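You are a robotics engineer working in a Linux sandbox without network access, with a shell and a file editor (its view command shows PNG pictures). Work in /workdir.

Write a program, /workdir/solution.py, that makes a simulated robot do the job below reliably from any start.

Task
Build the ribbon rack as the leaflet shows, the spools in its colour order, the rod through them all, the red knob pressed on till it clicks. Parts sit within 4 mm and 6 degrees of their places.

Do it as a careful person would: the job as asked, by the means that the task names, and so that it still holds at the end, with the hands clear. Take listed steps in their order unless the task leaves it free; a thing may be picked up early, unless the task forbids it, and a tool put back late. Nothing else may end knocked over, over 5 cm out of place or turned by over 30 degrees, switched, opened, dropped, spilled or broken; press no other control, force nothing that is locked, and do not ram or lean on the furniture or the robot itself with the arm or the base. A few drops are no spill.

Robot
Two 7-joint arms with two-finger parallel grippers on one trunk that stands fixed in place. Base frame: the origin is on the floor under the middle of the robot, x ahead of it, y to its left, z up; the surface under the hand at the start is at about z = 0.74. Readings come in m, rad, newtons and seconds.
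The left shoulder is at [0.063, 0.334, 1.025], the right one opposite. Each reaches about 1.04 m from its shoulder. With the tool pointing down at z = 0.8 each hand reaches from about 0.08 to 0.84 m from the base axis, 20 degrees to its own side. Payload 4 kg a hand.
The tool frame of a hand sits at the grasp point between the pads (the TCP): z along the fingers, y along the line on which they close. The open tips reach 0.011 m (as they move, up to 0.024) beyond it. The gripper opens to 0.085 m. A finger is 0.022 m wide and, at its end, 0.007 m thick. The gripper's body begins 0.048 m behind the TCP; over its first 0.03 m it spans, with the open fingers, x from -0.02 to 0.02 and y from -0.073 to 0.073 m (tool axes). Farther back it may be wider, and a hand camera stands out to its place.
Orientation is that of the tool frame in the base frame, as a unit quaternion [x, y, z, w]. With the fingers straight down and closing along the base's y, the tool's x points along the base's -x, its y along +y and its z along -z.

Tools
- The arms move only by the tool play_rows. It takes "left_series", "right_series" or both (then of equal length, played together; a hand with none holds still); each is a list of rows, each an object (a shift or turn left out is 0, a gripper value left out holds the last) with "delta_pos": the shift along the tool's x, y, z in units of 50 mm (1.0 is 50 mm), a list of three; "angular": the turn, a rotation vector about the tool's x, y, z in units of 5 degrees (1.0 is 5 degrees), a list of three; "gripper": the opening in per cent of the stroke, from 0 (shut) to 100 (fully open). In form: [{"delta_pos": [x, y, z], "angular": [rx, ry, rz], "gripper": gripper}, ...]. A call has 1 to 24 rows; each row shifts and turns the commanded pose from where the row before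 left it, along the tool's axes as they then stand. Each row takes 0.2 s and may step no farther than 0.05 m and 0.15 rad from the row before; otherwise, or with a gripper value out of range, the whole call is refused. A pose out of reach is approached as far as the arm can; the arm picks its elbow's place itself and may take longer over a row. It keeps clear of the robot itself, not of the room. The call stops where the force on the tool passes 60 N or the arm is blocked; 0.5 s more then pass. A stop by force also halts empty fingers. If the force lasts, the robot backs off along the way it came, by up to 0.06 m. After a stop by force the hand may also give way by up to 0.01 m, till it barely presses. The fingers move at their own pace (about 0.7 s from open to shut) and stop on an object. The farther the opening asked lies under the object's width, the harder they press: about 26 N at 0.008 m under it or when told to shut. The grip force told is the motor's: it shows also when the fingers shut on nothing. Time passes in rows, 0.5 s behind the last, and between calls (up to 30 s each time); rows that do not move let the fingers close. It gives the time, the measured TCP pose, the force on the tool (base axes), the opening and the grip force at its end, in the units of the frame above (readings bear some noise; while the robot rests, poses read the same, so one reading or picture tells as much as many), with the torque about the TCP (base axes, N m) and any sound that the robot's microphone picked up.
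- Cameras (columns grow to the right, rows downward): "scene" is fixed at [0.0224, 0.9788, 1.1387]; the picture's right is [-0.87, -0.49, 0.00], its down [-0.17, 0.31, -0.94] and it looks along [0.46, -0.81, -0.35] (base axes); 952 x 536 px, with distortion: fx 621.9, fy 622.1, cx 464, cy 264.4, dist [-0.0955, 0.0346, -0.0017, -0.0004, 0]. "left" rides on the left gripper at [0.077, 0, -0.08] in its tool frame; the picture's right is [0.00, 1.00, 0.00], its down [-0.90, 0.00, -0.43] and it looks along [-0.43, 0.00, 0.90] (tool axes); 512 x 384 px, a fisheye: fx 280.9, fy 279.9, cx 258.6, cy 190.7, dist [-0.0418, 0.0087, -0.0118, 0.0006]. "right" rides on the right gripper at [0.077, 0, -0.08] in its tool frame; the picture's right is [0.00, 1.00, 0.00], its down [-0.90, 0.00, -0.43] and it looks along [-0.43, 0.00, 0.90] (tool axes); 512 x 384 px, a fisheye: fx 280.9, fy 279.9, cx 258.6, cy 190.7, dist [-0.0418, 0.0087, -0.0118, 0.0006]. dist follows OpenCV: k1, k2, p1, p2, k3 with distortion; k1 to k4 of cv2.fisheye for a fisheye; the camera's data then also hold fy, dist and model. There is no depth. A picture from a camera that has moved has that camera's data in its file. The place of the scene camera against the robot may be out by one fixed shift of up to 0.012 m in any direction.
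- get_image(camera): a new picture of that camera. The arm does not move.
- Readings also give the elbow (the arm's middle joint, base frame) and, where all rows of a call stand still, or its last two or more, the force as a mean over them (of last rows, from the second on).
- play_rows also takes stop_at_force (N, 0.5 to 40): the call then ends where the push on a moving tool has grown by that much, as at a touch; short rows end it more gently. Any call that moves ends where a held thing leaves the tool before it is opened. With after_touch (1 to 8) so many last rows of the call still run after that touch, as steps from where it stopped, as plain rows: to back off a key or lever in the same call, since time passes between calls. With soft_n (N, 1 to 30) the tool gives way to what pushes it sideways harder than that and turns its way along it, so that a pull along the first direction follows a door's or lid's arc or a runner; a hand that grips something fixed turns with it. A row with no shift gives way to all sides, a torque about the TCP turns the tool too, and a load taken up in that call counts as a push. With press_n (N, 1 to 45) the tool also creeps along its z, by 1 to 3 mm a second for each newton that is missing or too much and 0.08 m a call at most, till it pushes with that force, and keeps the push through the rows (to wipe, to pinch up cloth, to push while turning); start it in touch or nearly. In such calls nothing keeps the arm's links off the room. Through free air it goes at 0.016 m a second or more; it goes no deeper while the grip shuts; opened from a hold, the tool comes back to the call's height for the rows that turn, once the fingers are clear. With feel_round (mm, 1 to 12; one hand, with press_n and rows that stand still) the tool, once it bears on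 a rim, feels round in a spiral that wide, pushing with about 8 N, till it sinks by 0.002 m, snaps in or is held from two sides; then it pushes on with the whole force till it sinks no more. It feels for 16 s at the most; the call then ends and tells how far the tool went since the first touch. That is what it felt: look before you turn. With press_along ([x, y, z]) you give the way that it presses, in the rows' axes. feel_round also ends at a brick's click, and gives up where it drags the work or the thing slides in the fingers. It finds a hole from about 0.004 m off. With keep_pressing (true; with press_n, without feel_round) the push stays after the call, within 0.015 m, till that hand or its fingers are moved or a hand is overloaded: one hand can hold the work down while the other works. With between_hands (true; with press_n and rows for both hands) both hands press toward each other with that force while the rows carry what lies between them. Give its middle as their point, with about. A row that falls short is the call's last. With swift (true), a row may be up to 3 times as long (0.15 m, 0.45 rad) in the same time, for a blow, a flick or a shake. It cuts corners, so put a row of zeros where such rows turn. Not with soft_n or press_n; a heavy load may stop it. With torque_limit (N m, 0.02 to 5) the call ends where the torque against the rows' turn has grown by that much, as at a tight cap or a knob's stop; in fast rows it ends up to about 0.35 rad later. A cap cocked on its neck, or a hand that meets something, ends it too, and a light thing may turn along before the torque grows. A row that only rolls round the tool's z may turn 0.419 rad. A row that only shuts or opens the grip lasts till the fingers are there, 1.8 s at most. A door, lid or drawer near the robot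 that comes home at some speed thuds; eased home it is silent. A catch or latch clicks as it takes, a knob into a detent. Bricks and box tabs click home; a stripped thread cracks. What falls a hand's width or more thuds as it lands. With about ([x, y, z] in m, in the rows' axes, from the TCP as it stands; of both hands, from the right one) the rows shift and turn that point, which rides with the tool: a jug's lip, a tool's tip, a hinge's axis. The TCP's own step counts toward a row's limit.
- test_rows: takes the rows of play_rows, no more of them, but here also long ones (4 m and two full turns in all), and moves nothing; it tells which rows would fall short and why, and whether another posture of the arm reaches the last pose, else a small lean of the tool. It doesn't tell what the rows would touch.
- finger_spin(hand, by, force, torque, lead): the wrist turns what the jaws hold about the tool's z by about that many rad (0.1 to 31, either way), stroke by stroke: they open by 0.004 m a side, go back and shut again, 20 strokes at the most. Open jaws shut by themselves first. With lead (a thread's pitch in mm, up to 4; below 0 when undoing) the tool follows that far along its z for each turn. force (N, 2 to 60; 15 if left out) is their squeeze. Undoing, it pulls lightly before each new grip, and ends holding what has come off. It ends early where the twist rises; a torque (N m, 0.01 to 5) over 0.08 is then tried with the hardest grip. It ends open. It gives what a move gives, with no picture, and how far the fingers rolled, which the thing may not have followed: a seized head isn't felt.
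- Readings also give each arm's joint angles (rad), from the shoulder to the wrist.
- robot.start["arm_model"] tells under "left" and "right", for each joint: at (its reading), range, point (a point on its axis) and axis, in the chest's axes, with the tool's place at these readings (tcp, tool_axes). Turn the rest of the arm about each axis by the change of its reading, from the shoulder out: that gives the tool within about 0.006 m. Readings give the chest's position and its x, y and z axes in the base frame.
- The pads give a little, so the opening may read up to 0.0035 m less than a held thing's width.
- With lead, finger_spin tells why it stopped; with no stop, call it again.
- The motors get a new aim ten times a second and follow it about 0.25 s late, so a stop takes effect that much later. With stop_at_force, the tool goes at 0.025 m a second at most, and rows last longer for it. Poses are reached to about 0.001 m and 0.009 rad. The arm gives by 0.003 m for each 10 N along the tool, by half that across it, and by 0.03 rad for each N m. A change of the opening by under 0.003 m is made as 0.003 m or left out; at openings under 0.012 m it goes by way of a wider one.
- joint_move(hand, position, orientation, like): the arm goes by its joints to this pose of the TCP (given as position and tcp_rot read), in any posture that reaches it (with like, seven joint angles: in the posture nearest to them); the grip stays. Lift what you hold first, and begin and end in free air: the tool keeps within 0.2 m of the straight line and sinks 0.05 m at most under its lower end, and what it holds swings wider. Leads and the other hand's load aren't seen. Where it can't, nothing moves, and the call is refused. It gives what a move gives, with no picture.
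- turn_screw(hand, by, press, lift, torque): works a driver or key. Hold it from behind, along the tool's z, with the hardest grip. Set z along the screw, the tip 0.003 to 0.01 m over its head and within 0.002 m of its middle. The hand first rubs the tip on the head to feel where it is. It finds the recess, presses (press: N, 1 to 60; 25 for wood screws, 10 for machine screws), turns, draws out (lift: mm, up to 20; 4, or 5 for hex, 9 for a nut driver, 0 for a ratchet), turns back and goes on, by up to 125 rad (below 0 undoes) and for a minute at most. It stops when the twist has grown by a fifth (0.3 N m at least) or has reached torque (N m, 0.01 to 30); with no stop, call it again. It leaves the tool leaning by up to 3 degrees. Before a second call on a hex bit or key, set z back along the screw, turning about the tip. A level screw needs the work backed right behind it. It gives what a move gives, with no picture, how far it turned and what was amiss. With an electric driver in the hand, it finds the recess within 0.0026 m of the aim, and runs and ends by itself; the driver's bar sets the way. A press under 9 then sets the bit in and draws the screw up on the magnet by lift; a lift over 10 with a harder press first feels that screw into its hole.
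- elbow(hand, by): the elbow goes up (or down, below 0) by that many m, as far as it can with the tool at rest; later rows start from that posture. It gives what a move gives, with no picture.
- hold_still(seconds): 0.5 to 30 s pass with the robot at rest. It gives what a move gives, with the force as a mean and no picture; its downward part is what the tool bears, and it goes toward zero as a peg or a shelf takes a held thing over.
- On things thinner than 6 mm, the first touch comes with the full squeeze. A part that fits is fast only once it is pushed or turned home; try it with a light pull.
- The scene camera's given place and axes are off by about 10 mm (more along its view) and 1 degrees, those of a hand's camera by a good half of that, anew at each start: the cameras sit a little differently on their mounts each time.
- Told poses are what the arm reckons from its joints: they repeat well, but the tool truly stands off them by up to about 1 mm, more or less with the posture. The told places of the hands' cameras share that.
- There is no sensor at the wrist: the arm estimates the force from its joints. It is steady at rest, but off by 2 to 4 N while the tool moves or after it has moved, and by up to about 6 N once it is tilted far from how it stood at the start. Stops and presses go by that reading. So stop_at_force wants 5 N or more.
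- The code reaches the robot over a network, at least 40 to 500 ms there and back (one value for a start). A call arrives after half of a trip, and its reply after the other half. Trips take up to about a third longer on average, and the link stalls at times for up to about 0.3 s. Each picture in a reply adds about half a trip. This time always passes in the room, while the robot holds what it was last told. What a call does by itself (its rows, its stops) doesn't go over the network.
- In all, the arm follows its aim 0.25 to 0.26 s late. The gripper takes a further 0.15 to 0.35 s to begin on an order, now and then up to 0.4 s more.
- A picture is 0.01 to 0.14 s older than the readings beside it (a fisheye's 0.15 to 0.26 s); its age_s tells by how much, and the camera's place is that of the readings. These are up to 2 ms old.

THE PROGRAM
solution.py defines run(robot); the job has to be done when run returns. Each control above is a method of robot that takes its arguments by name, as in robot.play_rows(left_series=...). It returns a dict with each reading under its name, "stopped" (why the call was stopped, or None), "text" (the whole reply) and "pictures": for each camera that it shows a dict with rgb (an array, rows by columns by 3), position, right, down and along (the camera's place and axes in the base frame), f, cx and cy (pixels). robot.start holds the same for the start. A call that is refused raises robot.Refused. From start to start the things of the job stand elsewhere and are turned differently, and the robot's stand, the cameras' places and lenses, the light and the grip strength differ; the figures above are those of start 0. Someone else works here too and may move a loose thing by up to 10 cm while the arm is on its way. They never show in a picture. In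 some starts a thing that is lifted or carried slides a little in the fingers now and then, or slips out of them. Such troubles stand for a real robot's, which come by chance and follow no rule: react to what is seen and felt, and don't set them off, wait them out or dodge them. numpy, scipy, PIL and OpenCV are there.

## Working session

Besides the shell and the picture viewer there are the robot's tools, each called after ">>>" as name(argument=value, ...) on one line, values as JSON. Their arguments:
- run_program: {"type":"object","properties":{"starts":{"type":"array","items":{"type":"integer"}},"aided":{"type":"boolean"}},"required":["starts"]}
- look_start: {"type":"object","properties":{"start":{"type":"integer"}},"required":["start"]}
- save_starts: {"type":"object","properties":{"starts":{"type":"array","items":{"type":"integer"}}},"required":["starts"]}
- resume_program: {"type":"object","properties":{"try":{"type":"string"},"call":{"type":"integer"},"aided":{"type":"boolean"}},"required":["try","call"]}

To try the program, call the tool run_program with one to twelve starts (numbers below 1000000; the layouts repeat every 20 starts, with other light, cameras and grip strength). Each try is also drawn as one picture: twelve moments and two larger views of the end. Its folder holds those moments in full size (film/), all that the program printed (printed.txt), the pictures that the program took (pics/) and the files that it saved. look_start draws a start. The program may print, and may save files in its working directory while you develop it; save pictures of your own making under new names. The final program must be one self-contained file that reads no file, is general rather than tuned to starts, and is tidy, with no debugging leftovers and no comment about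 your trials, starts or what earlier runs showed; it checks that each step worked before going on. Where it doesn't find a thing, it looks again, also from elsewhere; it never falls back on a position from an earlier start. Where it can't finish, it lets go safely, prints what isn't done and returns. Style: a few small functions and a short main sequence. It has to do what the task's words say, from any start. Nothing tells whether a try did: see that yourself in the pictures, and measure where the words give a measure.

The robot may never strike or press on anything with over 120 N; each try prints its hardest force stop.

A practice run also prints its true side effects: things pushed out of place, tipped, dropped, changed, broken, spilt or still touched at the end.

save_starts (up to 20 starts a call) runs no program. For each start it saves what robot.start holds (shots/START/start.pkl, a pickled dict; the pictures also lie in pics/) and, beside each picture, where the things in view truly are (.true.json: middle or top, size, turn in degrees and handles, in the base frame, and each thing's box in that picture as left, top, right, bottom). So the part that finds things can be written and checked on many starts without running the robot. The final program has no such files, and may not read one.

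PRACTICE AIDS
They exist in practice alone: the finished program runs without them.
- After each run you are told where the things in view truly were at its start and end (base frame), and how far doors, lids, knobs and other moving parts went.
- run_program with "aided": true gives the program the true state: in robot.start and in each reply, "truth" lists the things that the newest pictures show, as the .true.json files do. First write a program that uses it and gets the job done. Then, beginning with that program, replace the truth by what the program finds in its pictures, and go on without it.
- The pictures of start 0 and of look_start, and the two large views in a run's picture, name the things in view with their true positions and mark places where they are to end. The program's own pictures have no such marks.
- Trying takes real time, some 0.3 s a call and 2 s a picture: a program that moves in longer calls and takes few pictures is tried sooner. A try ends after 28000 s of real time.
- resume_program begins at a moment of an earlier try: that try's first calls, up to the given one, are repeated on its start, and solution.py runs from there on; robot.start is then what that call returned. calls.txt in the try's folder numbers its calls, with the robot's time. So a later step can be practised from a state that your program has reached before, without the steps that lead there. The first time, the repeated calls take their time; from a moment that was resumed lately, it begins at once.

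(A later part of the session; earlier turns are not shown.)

```bash
cd /workdir && wc -l src/*.py && cat build.sh && cat dev.py
```

```text
  124 src/a_geometry.py
   34 src/b_parts.py
  203 src/c_vision.py
   96 src/d_hand.py
  180 src/e_task.py
  637 total
cd /workdir; cat src/[a-z]_*.py > core.py; echo "def log(*a): pass" >> core.py
[ "$1" = dev ] && cat src/[a-z]_*.py $2 dev.py > solution.py
[ "$1" = final ] && cat src/[a-z]_*.py | grep -v '^ *log(' > solution.py
exit 0


# ---- DEV ONLY
import pickle as _pk, traceback as _tb
_S = {'truth': [], 'n': 0, 'shots': [], 'last': {}, 'f': None}
def _fmt(a):
    if isinstance(a, np.ndarray) and a.shape == (4, 4):
        s = '<%.1f %.1f %.1f h%.2f>' % (*a[:3, 3], heading(a))
        T = [t for t in _S['truth'] if 'board' not in t['name']]
        if T:
            t = min(T, key=lambda t: np.linalg.norm(np.array(t['centre']) * 1000 - a[:3, 3]))
            s += '{%s %s y%s t%s}' % (t['name'][:9], [round(c * 1000) for c in t['centre']], t['yaw'], t['tilt'])
        return s
    if isinstance(a, np.ndarray): return '[' + ' '.join('%g' % v for v in np.round(a.astype(float), 2).ravel()) + ']'
    if isinstance(a, (float, np.floating)): return '%.2f' % a
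    return str(a)
def log(*a):
    _S['f'].write('#%d p%d ' % (_S['n'], len(_S['shots']) - 1) + ' '.join(_fmt(x) for x in a) + '\n'); _S['f'].flush()
class _Proxy:
    def __init__(s, r):
        s.r = r; s.start = r.start; s.Refused = r.Refused; _S['last'].update(r.start); s.c = open('trace.txt', 'w')
    def __getattr__(s, name):
        def call(**k):
            r = getattr(s.r, name)(**k); _S['n'] += 1
            if r.get('truth'): _S['truth'] = r['truth']
            if name == 'get_image':
                _S['shots'].append((k['camera'], r, dict(_S['last'], pictures=None, arm_model=None)))
                s.c.write('%d picture p%d %s\n' % (_S['n'], len(_S['shots']) - 1, k['camera']))
            else:
                _S['last'].update(r); h = k.get('hand') or ('left' if 'left_series' in k else 'right')
                extra = [l for l in r['text'].split('\n') if not l.startswith(('clock', 'left_', 'right_', 'chest', 'left joints', 'right joints'))]
                s.c.write('%d t%s %s %s %s F%s w%s %s %s\n' % (_S['n'], r['clock'], h[0], _fmt(np.array(r[h + '_position']) * 1000), r[h + '_tcp_rot'], r[h + '_contact_force'], r[h + '_grip_width'], {a: b for a, b in k.items() if 'series' not in a} or '', extra or ''))
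            s.c.flush(); return r
        return call
_run = run
def run(robot):
    _S['f'] = open('log.txt', 'w')
    try: _run(_Proxy(robot))
    except Exception: log(_tb.format_exc()); print('CRASH')
    finally: _pk.dump(_S['shots'], open('shots.pkl', 'wb'))
```

```bash
cd /workdir && cat src/a_geometry.py src/b_parts.py
```

```text
"""Builds the ribbon rack: ends, spools, guide bars, rod and knob, in the leaflet's order.

Lengths are in mm, angles in degrees, poses are 4x4 matrices in the robot's base frame.
In every part's own frame y runs along the rod (positive to the left) and z is up.
"""
import itertools

import cv2
import numpy as np
from scipy.ndimage import gaussian_filter1d
from scipy.spatial import ConvexHull
from scipy.spatial.transform import Rotation

TABLE = 740.0
UP = np.array([0.0, 0.0, 1.0])


# ---------------------------------------------------------------- poses

def shift(x=0.0, y=0.0, z=0.0):
    pose = np.eye(4)
    pose[:3, 3] = x, y, z
    return pose


def turn(x=0.0, y=0.0, z=0.0):
    pose = np.eye(4)
    pose[:3, :3] = cv2.Rodrigues(np.radians([x, y, z]))[0]
    return pose


def nudge(six):
    return shift(*six[:3]) @ turn(*six[3:6])


def nudged(pose, six):
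    """The pose shifted along the base's axes and turned about them, round its own origin."""
    return shift(*(pose[:3, 3] + six[:3])) @ turn(*six[3:6]) @ shift(*-pose[:3, 3]) @ pose


def between(a, b):
    return np.linalg.solve(a, b)


def offset(a, b):
    """Shift and rotation vector of pose b in the axes of pose a."""
    pose = between(a, b)
    return np.r_[pose[:3, 3], Rotation.from_matrix(pose[:3, :3]).as_rotvec(degrees=True)]


def carry(pose, points):
    return np.asarray(points, float) @ pose[:3, :3].T + pose[:3, 3]


def unit(vectors):
    return vectors / (np.linalg.norm(vectors, axis=-1, keepdims=True) + 1e-12)


def wrap(angle, period=360.0):
    return (angle + period / 2) % period - period / 2


def heading(pose):
    """How far the pose's y axis is turned from the base's, seen from above."""
    return np.degrees(np.arctan2(-pose[0, 1], pose[1, 1]))


def pointing_down(position, yaw, lean=0.0):
    """Tool pose with its camera on the right (yaw 90), far (180) or left (270) side."""
    return shift(*position) @ turn(z=yaw) @ turn(y=180 - lean)


# ---------------------------------------------------------------- shapes

def box(xs, ys, zs):
    return np.array(list(itertools.product(xs, ys, zs)), float)


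def plate(outline, half):
    return np.array([(x, y, z) for x, z in outline for y in (-half, half)], float)


def lathe(*rings, sides=24):
    angles = np.linspace(0, 2 * np.pi, sides, endpoint=False)
    return np.array([(r * np.cos(a), y, r * np.sin(a)) for y, r in rings for a in angles])


class Shape:
    """A union of convex solids, with points strung along their edges. Flanges hide the colour of its ends."""

    def __init__(self, colour, solids, spacing=2.0, flanged=False):
        self.colour, self.solids, self.flanged = colour, solids, flanged
        self.corners = np.vstack(solids)
        self.radius = np.linalg.norm(self.corners, axis=1).max()
        self.planes, edges = [], []
        for solid in solids:
            hull = ConvexHull(solid)
            self.planes.append(np.unique(hull.equations.round(6), axis=0))
            for face, k in itertools.product(range(len(hull.simplices)), range(3)):
                other = hull.neighbors[face, k]
                one, two = hull.equations[[face, other], :3]
                if other > face and one @ two < 0.9999:
                    a, b = solid[np.delete(hull.simplices[face], k)]
                    count = max(1, int(np.linalg.norm(b - a) / spacing))
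                    edges += [(a + (b - a) * (i + 0.5) / count, unit(b - a), one, two) for i in range(count)]
        self.points, self.tangents, *self.sides = np.array(edges).transpose(1, 0, 2)

    def depth(self, pose, eye, rays):
        """How far each ray runs before it meets the shape."""
        eye, rays = (eye - pose[:3, 3]) @ pose[:3, :3], rays @ pose[:3, :3]
        depth = np.full(len(rays), np.inf)
        near = np.flatnonzero(np.linalg.norm(np.cross(rays, eye), axis=1) < self.radius)
        for planes in self.planes if len(near) else []:
            slope = rays[near] @ planes[:, :3].T + 1e-12
            reach = -(planes[:, :3] @ eye + planes[:, 3]) / slope
            enter = np.where(slope < 0, reach, 0).max(axis=1)
            leave = np.where(slope > 0, reach, np.inf).min(axis=1)
            depth[near] = np.minimum(depth[near], np.where(enter < leave, enter, np.inf))
        return depth

    def gap(self, pose, points):
        """About how far each point lies outside the shape."""
        points = (points - pose[:3, 3]) @ pose[:3, :3]
        return np.min([(points @ p[:, :3].T + p[:, 3]).max(axis=1) for p in self.planes], axis=0)


def mirrored(solids, axes):
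    return solids + [solid * axes for solid in solids]


BASE = Shape("wood", [box((-62, 62), (-112, 112), (-13, 0)), box((-25, 25), (-88, 88), (0, 16))], 3.0)
END = Shape("wood", [plate([(-37, -26), (37, -26), (37, 2.5), (26, 30), (13, 38), (-13, 38), (-26, 30), (-37, 2.5)], 5),
                     box((-20, 20), (-5, 5), (-38, -20)), box((-58, 58), (-5, 5), (-26, -9.5))]
            + mirrored([box((30, 46), (-5, 5), (-20, 2.5)), box((52, 58), (-5, 5), (-20, 2.5))], (-1, 1, 1)))
BAR = Shape("walnut", [box((-2.5, 2.5), (-106, 106), (-11, 11))])
ROD = Shape("wood", [lathe((-121, 2.5), (-115, 6), (100, 6)), lathe((97, 13), (119, 13), (121, 11))])
KNOB = Shape("red", [lathe((-12, 11), (-10, 13), (10, 13), (12, 11))])
ORDER = ("pink", "orange", "yellow", "green", "blue", "purple")
SPOOLS = {colour: Shape(colour, [lathe((-10.4, 28.5), (10.4, 28.5), sides=48)], flanged=True) for colour in ORDER}


def fingertip(width):
    """How far the fingertips reach beyond the TCP at this opening."""
    return np.sqrt(57.15 ** 2 - (width / 2 - 5.2) ** 2) - 33.1


def pads(width):
    tip, y = fingertip(width), width / 2
    return Shape("black", mirrored([box((-10.6, 10.6), (y, y + 1), (tip - 37, tip))], (1, -1, 1)), 1.0)


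def knuckles(width):
    tip, y = fingertip(width), width / 2
    back = np.vstack([box((-7, 11.5), (y + 2, y + 8), (tip - 37, tip - 1)), box((7,), (y + 12,), (tip - 2,)),
                      box((11.5,), (y, y + 8), (tip + 1,)), box((-8, 9), (y + 17,), (tip - 38,))])
    link = np.vstack([box((-20.5, 20.5), (y + 1, y + 14), (tip - 38,)), box((-14, 14), (y + 32,), (tip - 45,)),
                      box((-21, 21), (6, 70), (-80,))])
    return Shape("black", mirrored([back, link], (1, -1, 1)), 8.0)
```

```bash
cd /workdir && cat src/c_vision.py
```

```text
# ---------------------------------------------------------------- seeing

# Hue, its half range, and the range of saturation, once the table is balanced to grey.
COLOURS = {"wood": (33, 7, 0.28, 0.72), "walnut": (18, 10, 0.2, 0.62), "red": (3, 9, 0.52, 1),
           "pink": (345, 12, 0.22, 0.56), "orange": (22, 7, 0.62, 1), "yellow": (47, 8, 0.5, 1),
           "green": (135, 30, 0.25, 1), "blue": (218, 16, 0.36, 1), "purple": (281, 25, 0.22, 1)}


def sample(image, pixels):
    pixels = pixels.astype(np.float32)
    return cv2.remap(image, pixels[..., 0], pixels[..., 1], cv2.INTER_LINEAR)


class View:
    """One picture of a hand's fisheye camera, with the place that it was taken from."""

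    def __init__(self, picture, correction, tool, width):
        axes = np.c_[picture["right"], picture["down"], picture["along"]]
        self.told = shift(*1000 * np.asarray(picture["position"]))
        self.told[:3, :3] = Rotation.from_matrix(axes).as_matrix()
        self.camera, self.tool = self.told @ correction, tool
        self.pads, self.knuckles = pads(width), knuckles(width)
        self.gripper = [(self.pads, tool), (self.knuckles, tool)]
        self.focal = np.array([picture["f"], picture["fy"]])
        self.centre = np.array([picture["cx"], picture["cy"]])
        self.lens = np.r_[np.asarray(picture["dist"])[3::-1], 1.0]
        rgb = np.asarray(picture["rgb"], np.float32) + 1
        flat = cv2.blur(rgb, (5, 5))[::4, ::4].reshape(-1, 3)
        grey = flat[(flat.min(axis=1) > np.maximum(50, 0.8 * flat.max(axis=1))) & (flat.max(axis=1) < 250)]
        cast = np.median(grey / grey.mean(axis=1, keepdims=True), axis=0) if len(grey) > 100 else 1.0
        self.rgb = rgb / np.float32(cast)
        self.hsv = cv2.cvtColor(cv2.GaussianBlur(self.rgb, (0, 0), 0.7), cv2.COLOR_RGB2HSV)
        self.masks = {}

    def mask(self, colour):
        if colour not in self.masks:
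            hue, saturation, value = self.hsv.transpose(2, 0, 1)
            if colour == "black":
                found = (value < 0.4 * np.percentile(value, 75)) & (value * saturation < 18)
            else:
                middle, half, low, high = COLOURS[colour]
                found = (abs(wrap(hue - middle)) < half) & (saturation > low) & (saturation <= high)
                found &= value * saturation > 8
            self.masks[colour] = found.astype(np.float32)
        return self.masks[colour]

    def pixels(self, points, camera=None):
        camera = self.camera if camera is None else camera
        local = (points - camera[:3, 3]) @ camera[:3, :3]
        angle = np.arctan2(np.linalg.norm(local[..., :2], axis=-1), local[..., 2])
        bent = angle * np.polyval(self.lens, np.minimum(angle, 1.15) ** 2)
        return unit(local[..., :2]) * bent[..., None] * self.focal + self.centre

    def shows(self, pixels):
        size = np.array(self.rgb.shape[1::-1])
        inside = np.all((pixels > 4) & (pixels < size - 5), axis=-1)
        return inside & (np.linalg.norm((pixels - self.centre) / self.focal, axis=-1) < 0.93)


def outline(view, camera, shape, pose, others):
    """The shape's edge points that stand out against another colour, their pixels and outward normals."""
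    eye = camera[:3, 3]
    sight = unit((eye - pose[:3, 3]) @ pose[:3, :3] - shape.points)
    one, two = ((side * sight).sum(axis=1) for side in shape.sides)
    rounded = (shape.sides[0] * shape.sides[1]).sum(axis=1) > 0.9
    rim = (one * two < 0) & (rounded | (np.maximum(one, two) > 0.15))
    flange = shape.flanged & ~rounded
    away = np.where(flange[:, None], shape.points * (0, 1, 0), shape.sides[0] + shape.sides[1])
    rim = np.where(flange, (unit(shape.points * (1, 0, 1)) * sight).sum(axis=1) > 0.2, rim)
    points = carry(pose, shape.points[rim])
    outward = unit(np.cross(sight[rim], shape.tangents[rim]))
    outward *= np.sign((outward * away[rim]).sum(axis=1))[:, None]
    distance = np.linalg.norm(points - eye, axis=1)
    step = outward @ pose[:3, :3].T * distance[:, None] / view.focal[0]
    pixels = view.pixels(points, camera)
    along = unit(view.pixels(carry(pose, shape.points[rim] + 0.1 * shape.tangents[rim]), camera) - pixels)
    normals = along[:, ::-1] * (1, -1)
    normals *= np.sign((normals * (view.pixels(points + step, camera) - pixels)).sum(axis=1))[:, None]
    inner, close, outer = (unit(points + k * step - eye) for k in (-2, 0.3, 3))
    seen = flange[rim] | np.isinf(np.minimum(shape.depth(pose, eye, close), shape.depth(pose, eye, outer)))
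    seen &= view.shows(pixels)
    for other, place in others:
        depth = np.minimum(other.depth(place, eye, inner), other.depth(place, eye, outer))
        seen &= np.isinf(depth) if other.colour == shape.colour else depth > distance
    return shape.points[rim][seen], pixels[seen], normals[seen]


def find_edges(view, colour, pixels, normals, reach):
    """How many pixels along each normal the colour ends, and whether it does."""
    steps = np.arange(-reach - 4, reach + 4.1, 0.5)
    lines = pixels[:, None] + steps[:, None] * normals[:, None]
    rgb = 255 * (sample(view.rgb, lines) / 255) ** 2.2
    strength = -rgb.max(axis=2) if colour == "black" else np.ptp(rgb, axis=2)
    ending = -gaussian_filter1d(sample(view.mask(colour), lines), 2.5, order=1, mode="nearest")
    rough = (ending * np.exp(-0.3 * (steps / reach) ** 2)).argmax(axis=1)
    slope = -gaussian_filter1d(strength, 1.5, order=1, mode="nearest")
    near = abs(steps - steps[rough, None]) <= 1.5
    peak = np.where(near, slope, -np.inf).argmax(axis=1).clip(1, len(steps) - 2)
    rows = np.arange(len(peak))
    before, top, after = (slope[rows, peak + k] for k in (-1, 0, 1))
    where = steps[peak] + (0.25 * (after - before) / np.maximum(2 * top - before - after, 1e-6)).clip(-0.5, 0.5)
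    return where, (ending[rows, rough] > 0.09) & (top > 0.2) & (abs(where) <= reach)


def fit(model, spread, reaches):
    """Finds the parameters, near zero by their spread, that lay the model's outlines on the pictures' edges.

    model(parameters) lists (view, camera pose, shape, its pose, other shapes with their poses).
    Returns the parameters, and for each entry how many outline points matched and were expected.
    """
    spread = np.asarray(spread, float)
    x = np.zeros(len(spread))
    for reach in reaches:
        matches, expected = [], []
        for view, camera, shape, pose, others in model(x * spread):
            points, pixels, normals = outline(view, camera, shape, pose, others)
            where, good = find_edges(view, shape.colour, pixels, normals, reach) if len(points) else (np.zeros(0), [])
            matches.append((points[good], (pixels + where[:, None] * normals)[good], normals[good]))
            expected.append(len(points))

        def misses(x):
            return [((view.pixels(carry(pose, points), camera) - edges) * normals).sum(axis=1)
                    for (view, camera, _, pose, _), (points, edges, normals) in zip(model(x * spread), matches)]

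        miss = np.concatenate(misses(x))
        slopes = np.array([(np.concatenate(misses(x + d)) - miss) / 1e-3 for d in 1e-3 * np.eye(len(x))])
        step = np.zeros(len(x))
        for scale in np.linspace(reach, max(0.4, reach / 5), 6):
            weights = 1 / (1 + ((miss + step @ slopes) / scale) ** 2) ** 2
            step = -np.linalg.solve((slopes * weights) @ slopes.T + np.eye(len(x)), (slopes * weights) @ miss + x)
        x = x + step
    return x * spread, np.array([(abs(miss) < 1.2).sum() for miss in misses(x)]), np.array(expected)


def refine(view, shape, pose, others, spread=(8, 8, 0.3, 0.1, 0.1, 5), reaches=(10, 5, 3, 2)):
    """The shape's pose fitted to one picture, and the share of its outline that was found there."""
    x, matched, expected = fit(lambda x: [(view, view.camera, shape, nudged(pose, x), others + view.gripper)],
                               spread, reaches)
    return nudged(pose, x), matched[0] / max(expected[0], 20)


class Plan:
    """A picture laid out on a level plane over the table, one pixel to the mm."""
    SIZE = (1000, 640)

    def __init__(self, view):
        self.view, self.eye = view, view.camera[:3, 3]
        self.origin = np.array([180.0, self.eye[1] - self.SIZE[0] / 2, TABLE + 15])
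        ys, xs = np.indices(self.SIZE, np.float32)[:, ::4, ::4]
        coarse = view.pixels(self.origin + np.dstack([xs + 1.5, ys + 1.5, 0 * xs]))
        self.pixels = cv2.resize(coarse, self.SIZE[::-1])

    def shadow(self, things, corner=(0, 0), size=SIZE):
        image = np.zeros(size, np.uint8)
        for shape, pose in things:
            for solid in shape.solids:
                rays = carry(pose, solid) - self.eye
                flat = self.eye - self.origin + rays * (self.origin[2] - self.eye[2]) / np.minimum(rays[:, 2:], -5)
                cv2.fillConvexPoly(image, cv2.convexHull(np.int32(np.round(flat[:, :2] - corner))), 1)
        return image

    def patches(self, colour, others):
        """The patches of a colour that no known part accounts for, each in a window of its own."""
        known = cv2.dilate(self.shadow([o for o in others if o[0].colour == colour]), np.ones((9, 9)))
        mask = np.uint8(sample(self.view.mask(colour), self.pixels) > 0.5) & ~known
        mask = cv2.morphologyEx(mask, cv2.MORPH_OPEN, np.ones((3, 3)))
        mask = cv2.morphologyEx(mask, cv2.MORPH_CLOSE, np.ones((7, 7)))
        count, labels, stats, _ = cv2.connectedComponentsWithStats(mask)
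        for label in range(1, count):
            x, y, width, height, area = stats[label]
            if area > 200 and max(width, height) < 330:
                yield np.pad(np.uint8(labels[y:y + height, x:x + width] == label), 90), np.array([x - 90, y - 90])

    def cover(self, shape, attitude, patch, corner):
        """Slides the shape onto the patch. Returns how well they overlap, and its pose."""
        middle, place = spread_of(patch)[0], self.origin[:2] + corner + spread_of(patch)[0]
        for _ in range(3):
            pose = shift(*place) @ attitude
            drawn = self.shadow([(shape, pose)], corner, patch.shape)
            place = place + 0.95 * (middle - spread_of(drawn)[0])
        return cv2.countNonZero(drawn & patch) / cv2.countNonZero(drawn | patch), pose


def spread_of(patch):
    """The middle of a patch and the direction of its length."""
    m = cv2.moments(patch, True)
    angle = np.degrees(np.arctan2(2 * m["mu11"], m["mu20"] - m["mu02"])) / 2
    return np.array([m["m10"], m["m01"]]) / max(m["m00"], 1), angle


def search(view, shape, attitudes, others):
    """All places in the picture where the shape seems to lie in one of these attitudes, best first."""
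    plan, found = Plan(view), []
    for patch, corner in plan.patches(shape.colour, others):
        yaws = spread_of(patch)[1] + np.arange(0, 360, 90 if shape.radius > 100 else 15)
        tries = [plan.cover(shape, turn(z=yaw) @ attitude, patch, corner) for attitude in attitudes for yaw in yaws]
        overlap, pose = max(tries, key=lambda t: t[0])
        if overlap > 0.25:
            pose, share = refine(view, shape, pose, others, (8, 8, 2, 0.3, 0.3, 5), (5, 3, 2, 2))
            found.append((overlap, share, pose))
    return sorted(found, key=lambda f: -f[0] - f[1])
```

```bash
cd /workdir && cat src/d_hand.py src/e_task.py; cat dbg.py mont.py
```

```text
# ---------------------------------------------------------------- moving

class Trouble(Exception):
    """A step did not turn out as it should."""


class Hand:
    """One arm with its gripper and camera."""

    def __init__(self, robot, side, readings):
        self.robot, self.side, self.readings = robot, side, readings
        self.sign = 1 if side == "left" else -1
        self.correction = np.eye(4)
        self.aim = self.pose

    @property
    def pose(self):
        pose = shift(*1000 * np.asarray(self.readings[self.side + "_position"]))
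        pose[:3, :3] = Rotation.from_quat(self.readings[self.side + "_tcp_rot"]).as_matrix()
        return pose

    @property
    def position(self):
        return self.pose[:3, 3]

    @property
    def width(self):
        return 1000 * self.readings[self.side + "_grip_width"]

    def look(self):
        picture = self.robot.get_image(camera=self.side)["pictures"][self.side]
        return View(picture, self.correction, self.pose, self.width)

    def play(self, poses, opening=None, **options):
        """Goes through the poses, one to a row. Returns why it stopped early, if it did."""
        for first in range(0, len(poses), 24):
            rows = []
            for pose in poses[first:first + 24]:
                step, self.aim = offset(self.aim, pose).round(5), pose
                rows.append({"delta_pos": (step[:3] / 50).tolist(), "angular": (step[3:] / 5).tolist()})
            if opening is not None:
                rows[0]["gripper"] = float(np.clip(opening / 0.85, 0, 100))
            self.readings.update(self.robot.play_rows(**{self.side + "_series": rows}, **options))
            if self.readings["stopped"]:
                self.aim = self.pose
                return self.readings["stopped"]
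        return None

    def grip(self, opening):
        self.play([self.aim], opening)

    def slide(self, by, pace=30.0, **options):
        """Shifts the tool without turning it, which keeps its orientation exactly."""
        count = max(1, int(np.ceil(np.linalg.norm(by) / pace)))
        return self.play([shift(*np.asarray(by) * (i + 1) / count) @ self.aim for i in range(count)], **options)

    def feel(self, by, force=7.0):
        """Shifts the tool slowly till it touches something."""
        return self.slide(by, 2.5 if np.linalg.norm(by) < 40 else 5.0, stop_at_force=force)

    def settle(self, position, within=0.3):
        for _ in range(5):
            miss = position - self.position
            if np.linalg.norm(miss) < within:
                return
            self.slide(miss * (1 if np.linalg.norm(miss) > 1 else 0.7))

    def move(self, target, opening=None, spin=None):
        """Goes straight to a pose. The wrist turns by way of yaw 180, clear of its stops."""
        start = self.aim
        spin = heading(target) % 360 - heading(start) % 360 if spin is None else spin
        rest = offset(nudged(start, [0, 0, 0, 0, 0, spin]), target)[3:]
        way = target[:3, 3] - start[:3, 3]
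        count = int(max(np.linalg.norm(way) / 40, (abs(spin) + np.linalg.norm(rest)) / 8)) + 1
        stop = self.play([nudged(start, np.r_[way, 0, 0, spin] * k) @ turn(*rest * k)
                          for k in np.arange(1, count + 1) / count], opening)
        miss = offset(target, self.pose)
        if stop or np.linalg.norm(miss[:3]) > 5 or np.linalg.norm(miss[3:]) > 2:
            self.aim = self.pose
            raise Trouble(f"the {self.side} hand did not get where it should: {stop or 'out of reach'}")

    def align(self, target, within):
        """Goes to a pose, and comes at it anew till it is turned right to within these angles about x, y and z."""
        self.move(target)
        for slack in np.linspace(1, 2, 12):
            if np.all(abs(target[:3, :3] @ offset(target, self.pose)[3:]) < slack * np.asarray(within)):
                return
            self.play([target @ turn(z=1.5), target])

    def unwind(self, position):
        """Turns the wrist to the middle of its range."""
        way = self.sign * np.sign(self.readings[self.side + "_joint angles"][6])
        spin = wrap(180 - heading(self.aim) - 90 * way) + 90 * way
        self.move(pointing_down(position, 180), 85, spin)


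# ---------------------------------------------------------------- the work

DECK, AXLE = TABLE + 13, 30.0


class Part:
    def __init__(self, name, shape, hand, stored, grasp, width, place):
        self.name, self.shape, self.hand, self.stored = name, shape, hand, stored
        self.grasp, self.width, self.place = grasp, width, place
        self.pose = self.grip = None
        self.done = False


def pinch(point, yaw, width, depth, lean=0.0):
    """The tool pose whose fingertips reach this far past the point."""
    return pointing_down(point, yaw, lean) @ shift(z=depth - fingertip(width))


def level(pose, period=180.0):
    return shift(*pose[:3, 3]) @ turn(z=wrap(heading(pose), period))


class Bench:
    def __init__(self, robot):
        readings = dict(robot.start)
        self.left, self.right = left, right = Hand(robot, "left", readings), Hand(robot, "right", readings)
        self.base = None
        self.ends = [Part(f"{side} end", END, left, 44, pinch((0, 0, 38), 180, 10, 33), 10, shift(0, y, 26))
                     for side, y in (("right", -96), ("left", 96))]
        self.spools = [Part(f"{colour} spool", SPOOLS[colour], right, 35, pinch((0, 0, 0), 270, 58, 12), 58,
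                            shift(0, 72.5 - 29 * i, AXLE)) for i, colour in enumerate(ORDER)]
        self.bars = [Part(f"{side} bar", BAR, left, 17, pinch((0, 0, 11), 270, 5, 12), 5, shift(x, 0, 27.5))
                     for side, x in (("far", 49), ("near", -49))]
        self.rod = Part("rod", ROD, left, 24, pinch((0, 113, 0), 270, 26, 10, 20), 26, shift(0, 4, AXLE))
        self.knob = Part("knob", KNOB, right, 25, pinch((0, -3, 0), 90, 26, 7, 20), 26, shift(0, -114, AXLE))
        self.parts = self.ends + self.spools + self.bars + [self.rod, self.knob]

    def other(self, hand):
        return self.right if hand is self.left else self.left

    def where(self, part):
        if part.grip is not None:
            return part.hand.pose @ part.grip
        return self.base @ part.place if part.done else part.pose

    def things(self, but=None):
        things = [(p.shape, self.where(p)) for p in self.parts if p is not but and p.pose is not None]
        return things + ([(BASE, self.base)] if but is not BASE and self.base is not None else [])

    def park(self, hand):
        y = 80 if self.base is None else self.base[1, 3]
        rise(hand, TABLE + 160)
        hand.move(pointing_down((490, y + 290 * hand.sign, TABLE + 290), 180))


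def rise(hand, height):
    if hand.position[2] < height - 3:
        hand.slide((height - hand.position[2]) * UP)


def calibrate(bench, hand):
    views = [hand.look()]
    base = level(search(views[0], BASE, [shift(z=DECK)], [])[0][2])
    for yaw, x, y, z in ((180, 0, -110 * hand.sign, 170), (110, -20, -30, 150), (180, -30, 0, 120), (270, 40, 0, 130), (270, -60, 40, 150)):
        hand.move(pointing_down(base[:3, 3] + (x, y, z), yaw))
        views.append(hand.look())

    def model(x):
        return [(v, shift(*x[12 + 3 * i:15 + 3 * i]) @ v.told @ nudge(x), BASE, nudged(base, x[6:]), v.gripper)
                for i, v in enumerate(views)] + [(v, v.told @ nudge(x), v.pads, v.tool, v.gripper[1:]) for v in views]

    x, matched, expected = fit(model, [6, 6, 6, 0.7, 0.7, 0.7, 9, 9, 1, 0.05, 0.05, 3] + [0.3] * 3 * len(views),
                               (20, 20, 12, 6, 3, 2, 2))
    hand.correction, bench.base = nudge(x), nudged(base, x[6:])
    log('calib', hand.side, x[:6], matched, expected, bench.base)
    bench.park(hand)


def survey(bench, hand):
    view = hand.look()
    for shape, parts in itertools.groupby([p for p in bench.parts if p.hand is hand], lambda p: p.shape):
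        parts = list(parts)
        found = search(view, shape, [shift(z=TABLE + parts[0].stored)], bench.things())[:len(parts)]
        found.sort(key=lambda f: f[2][1, 3] if shape is END else -f[2][0, 3])
        for part, (overlap, share, pose) in zip(parts, found):
            pose[2, 3] = TABLE + part.stored
            part.pose = level(pose, 360 if shape is ROD else 90 if shape is KNOB else 180)
            log('survey', part.name, overlap, share, part.pose)


def sight_base(bench, hand):
    view = hand.look()
    pose, share = refine(view, BASE, bench.base, bench.things(BASE), (5, 5, 0.3, 0.03, 0.03, 3), (6, 3, 2, 2))
    log('base', hand.side, share, offset(bench.base, pose))
    bench.base = level(pose)


def pick(bench, part):
    hand = part.hand
    rise(hand, TABLE + 130)
    opening = part.width + (14 if part.width > 20 else 22)
    above = shift(z=max(60, TABLE + 125 - (part.pose @ part.grasp)[2, 3]))
    hand.move(above @ part.pose @ part.grasp, 85)
    for height in (45, 0):
        pose, share = refine(hand.look(), part.shape, part.pose, bench.things(part))
        log('pick', part.name, share, offset(part.pose, pose), pose)
        part.pose = level(pose, 360)
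        if height:
            hand.move(shift(z=height) @ part.pose @ part.grasp, opening)
    target = (part.pose @ part.grasp)[:3, 3]
    hand.settle(target + 42 * UP, 0.5)
    stop = hand.feel(target - hand.position)
    hand.grip(0)
    part.grip = between(hand.pose, part.pose)
    log('gripped', stop, hand.width, offset(part.pose @ part.grasp, hand.pose))
    hand.slide(20 * UP, 8)


def inspect(bench, part):
    hand, helper = part.hand, bench.other(part.hand)
    pose = bench.where(part)
    helper.move(pointing_down(pose[:3, 3] + (40, 220 * helper.sign, 100), 180))
    views = [hand.look(), helper.look()]
    others = bench.things(part) + views[0].gripper + views[1].gripper
    grip = np.linalg.inv(part.grasp)

    def model(x):
        return [(view, shift(*x[6:] * i) @ view.camera, part.shape, hand.pose @ nudge(x) @ grip, others)
                for i, view in enumerate(views)]

    x, matched, expected = fit(model, (3, 0.15, 3, 0.2, 4, 0.2, 0.7, 0.7, 0.7), (12, 6, 3, 2, 2))
    part.grip = nudge(x) @ grip
    log('inspect', part.name, x, matched, expected, bench.where(part))


def tool_for(bench, part, away=(0, 0, 0)):
    return bench.base @ shift(*away) @ part.place @ np.linalg.inv(part.grip)


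def set_in(bench, part, height, clear, within):
    hand = part.hand
    pick(bench, part)
    target = tool_for(bench, part, (0, 0, height))
    rise(hand, target[2, 3])
    spot = tool_for(bench, part, (0, hand.sign * 150 - part.place[1, 3], height))
    hand.move(spot)
    inspect(bench, part)
    bench.park(bench.other(hand))
    hand.move(tool_for(bench, part, (-35 if part.shape is END else 0, 0, height)))
    sight_base(bench, hand)
    hand.align(tool_for(bench, part, (0, 0, height)), within)
    goal = (bench.base @ part.place)[:3, 3] + hand.position - bench.where(part)[:3, 3]
    hand.slide(goal + clear * UP - hand.position, 15)
    hand.settle(goal + clear * UP)
    log('above', offset(bench.base @ part.place, bench.where(part)))
    stop = hand.feel(-(clear + 5) * UP)
    log('down', stop, offset(bench.base @ part.place, bench.where(part)))
    hand.look()
    hand.grip(part.width + 7)
    part.grip, part.done = None, True
    hand.slide(50 * UP, 15)
    hand.look()
    log('placed', part.name, bench.where(part))


def run(robot):
    bench = Bench(robot)
    for hand in (bench.right, bench.left):
        hand.unwind((490, 80 + 290 * hand.sign, TABLE + 320))
    for hand in (bench.right, bench.left):
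        calibrate(bench, hand)
        survey(bench, hand)
    for part in bench.ends:
        set_in(bench, part, 45, 16, (0.4, 0.4, 0.3))
    for part in bench.spools:
        set_in(bench, part, 78, 25, (1, 1, 1))
    for part in bench.bars:
        set_in(bench, part, 45, 16, (0.3, 1, 0.15))
from core import *
import pickle
from mont import mont
np.set_printoptions(precision=2,suppress=True,linewidth=170)
def draw(view,items,camera=None,scale=3,crop=None,others=()):
    camera=view.camera if camera is None else camera
    im=cv2.resize(np.clip(view.rgb[...,::-1],0,255).astype(np.uint8),None,fx=scale,fy=scale,interpolation=cv2.INTER_CUBIC)
    for shape,pose in items:
        P,px,n=outline(view,camera,shape,pose,[o for o in others if o[0] is not shape])
        for u,v in px: cv2.circle(im,(int(round((u+.5)*scale-.5)),int(round((v+.5)*scale-.5))),1,(0,255,0),-1)
    if crop: im=im[crop[1]*scale:crop[3]*scale,crop[0]*scale:crop[2]*scale]
    return im
def toolpose(l,h):
    T=shift(*np.array(l[h+'_position'])*1000);T[:3,:3]=Rotation.from_quat(l[h+'_tcp_rot']).as_matrix();return T
def mk(shot,c=np.eye(4)):
    h,r,l=shot; return View(r['pictures'][h],c,toolpose(l,h),l[h+'_grip_width']*1000)
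import sys,cv2,glob,numpy as np
def mont(ims,cols,out,scale=1):
    ims=[cv2.resize(i,None,fx=scale,fy=scale,interpolation=cv2.INTER_CUBIC if scale>1 else cv2.INTER_AREA) for i in ims]
    h=max(i.shape[0] for i in ims); w=max(i.shape[1] for i in ims)
    ims=[cv2.copyMakeBorder(i,0,h-i.shape[0],0,w-i.shape[1],0) for i in ims]
    while len(ims)%cols: ims.append(ims[0]*0)
    cv2.imwrite(out,np.vstack([np.hstack(ims[i:i+cols]) for i in range(0,len(ims),cols)]))
if __name__=='__main__':
    d=sys.argv[1]; idx=eval(sys.argv[2]); cols=int(sys.argv[3]); sc=float(sys.argv[4]); rot=len(sys.argv)>5
    fs=sorted(glob.glob(d+'/pics/*.png'))
    ims=[cv2.imread(fs[i]) for i in idx]
    print([fs[i].split('/')[-1] for i in idx])
    if rot: ims=[i[::-1,::-1].copy() for i in ims]
    mont(ims,cols,'v/m.png',sc)
```

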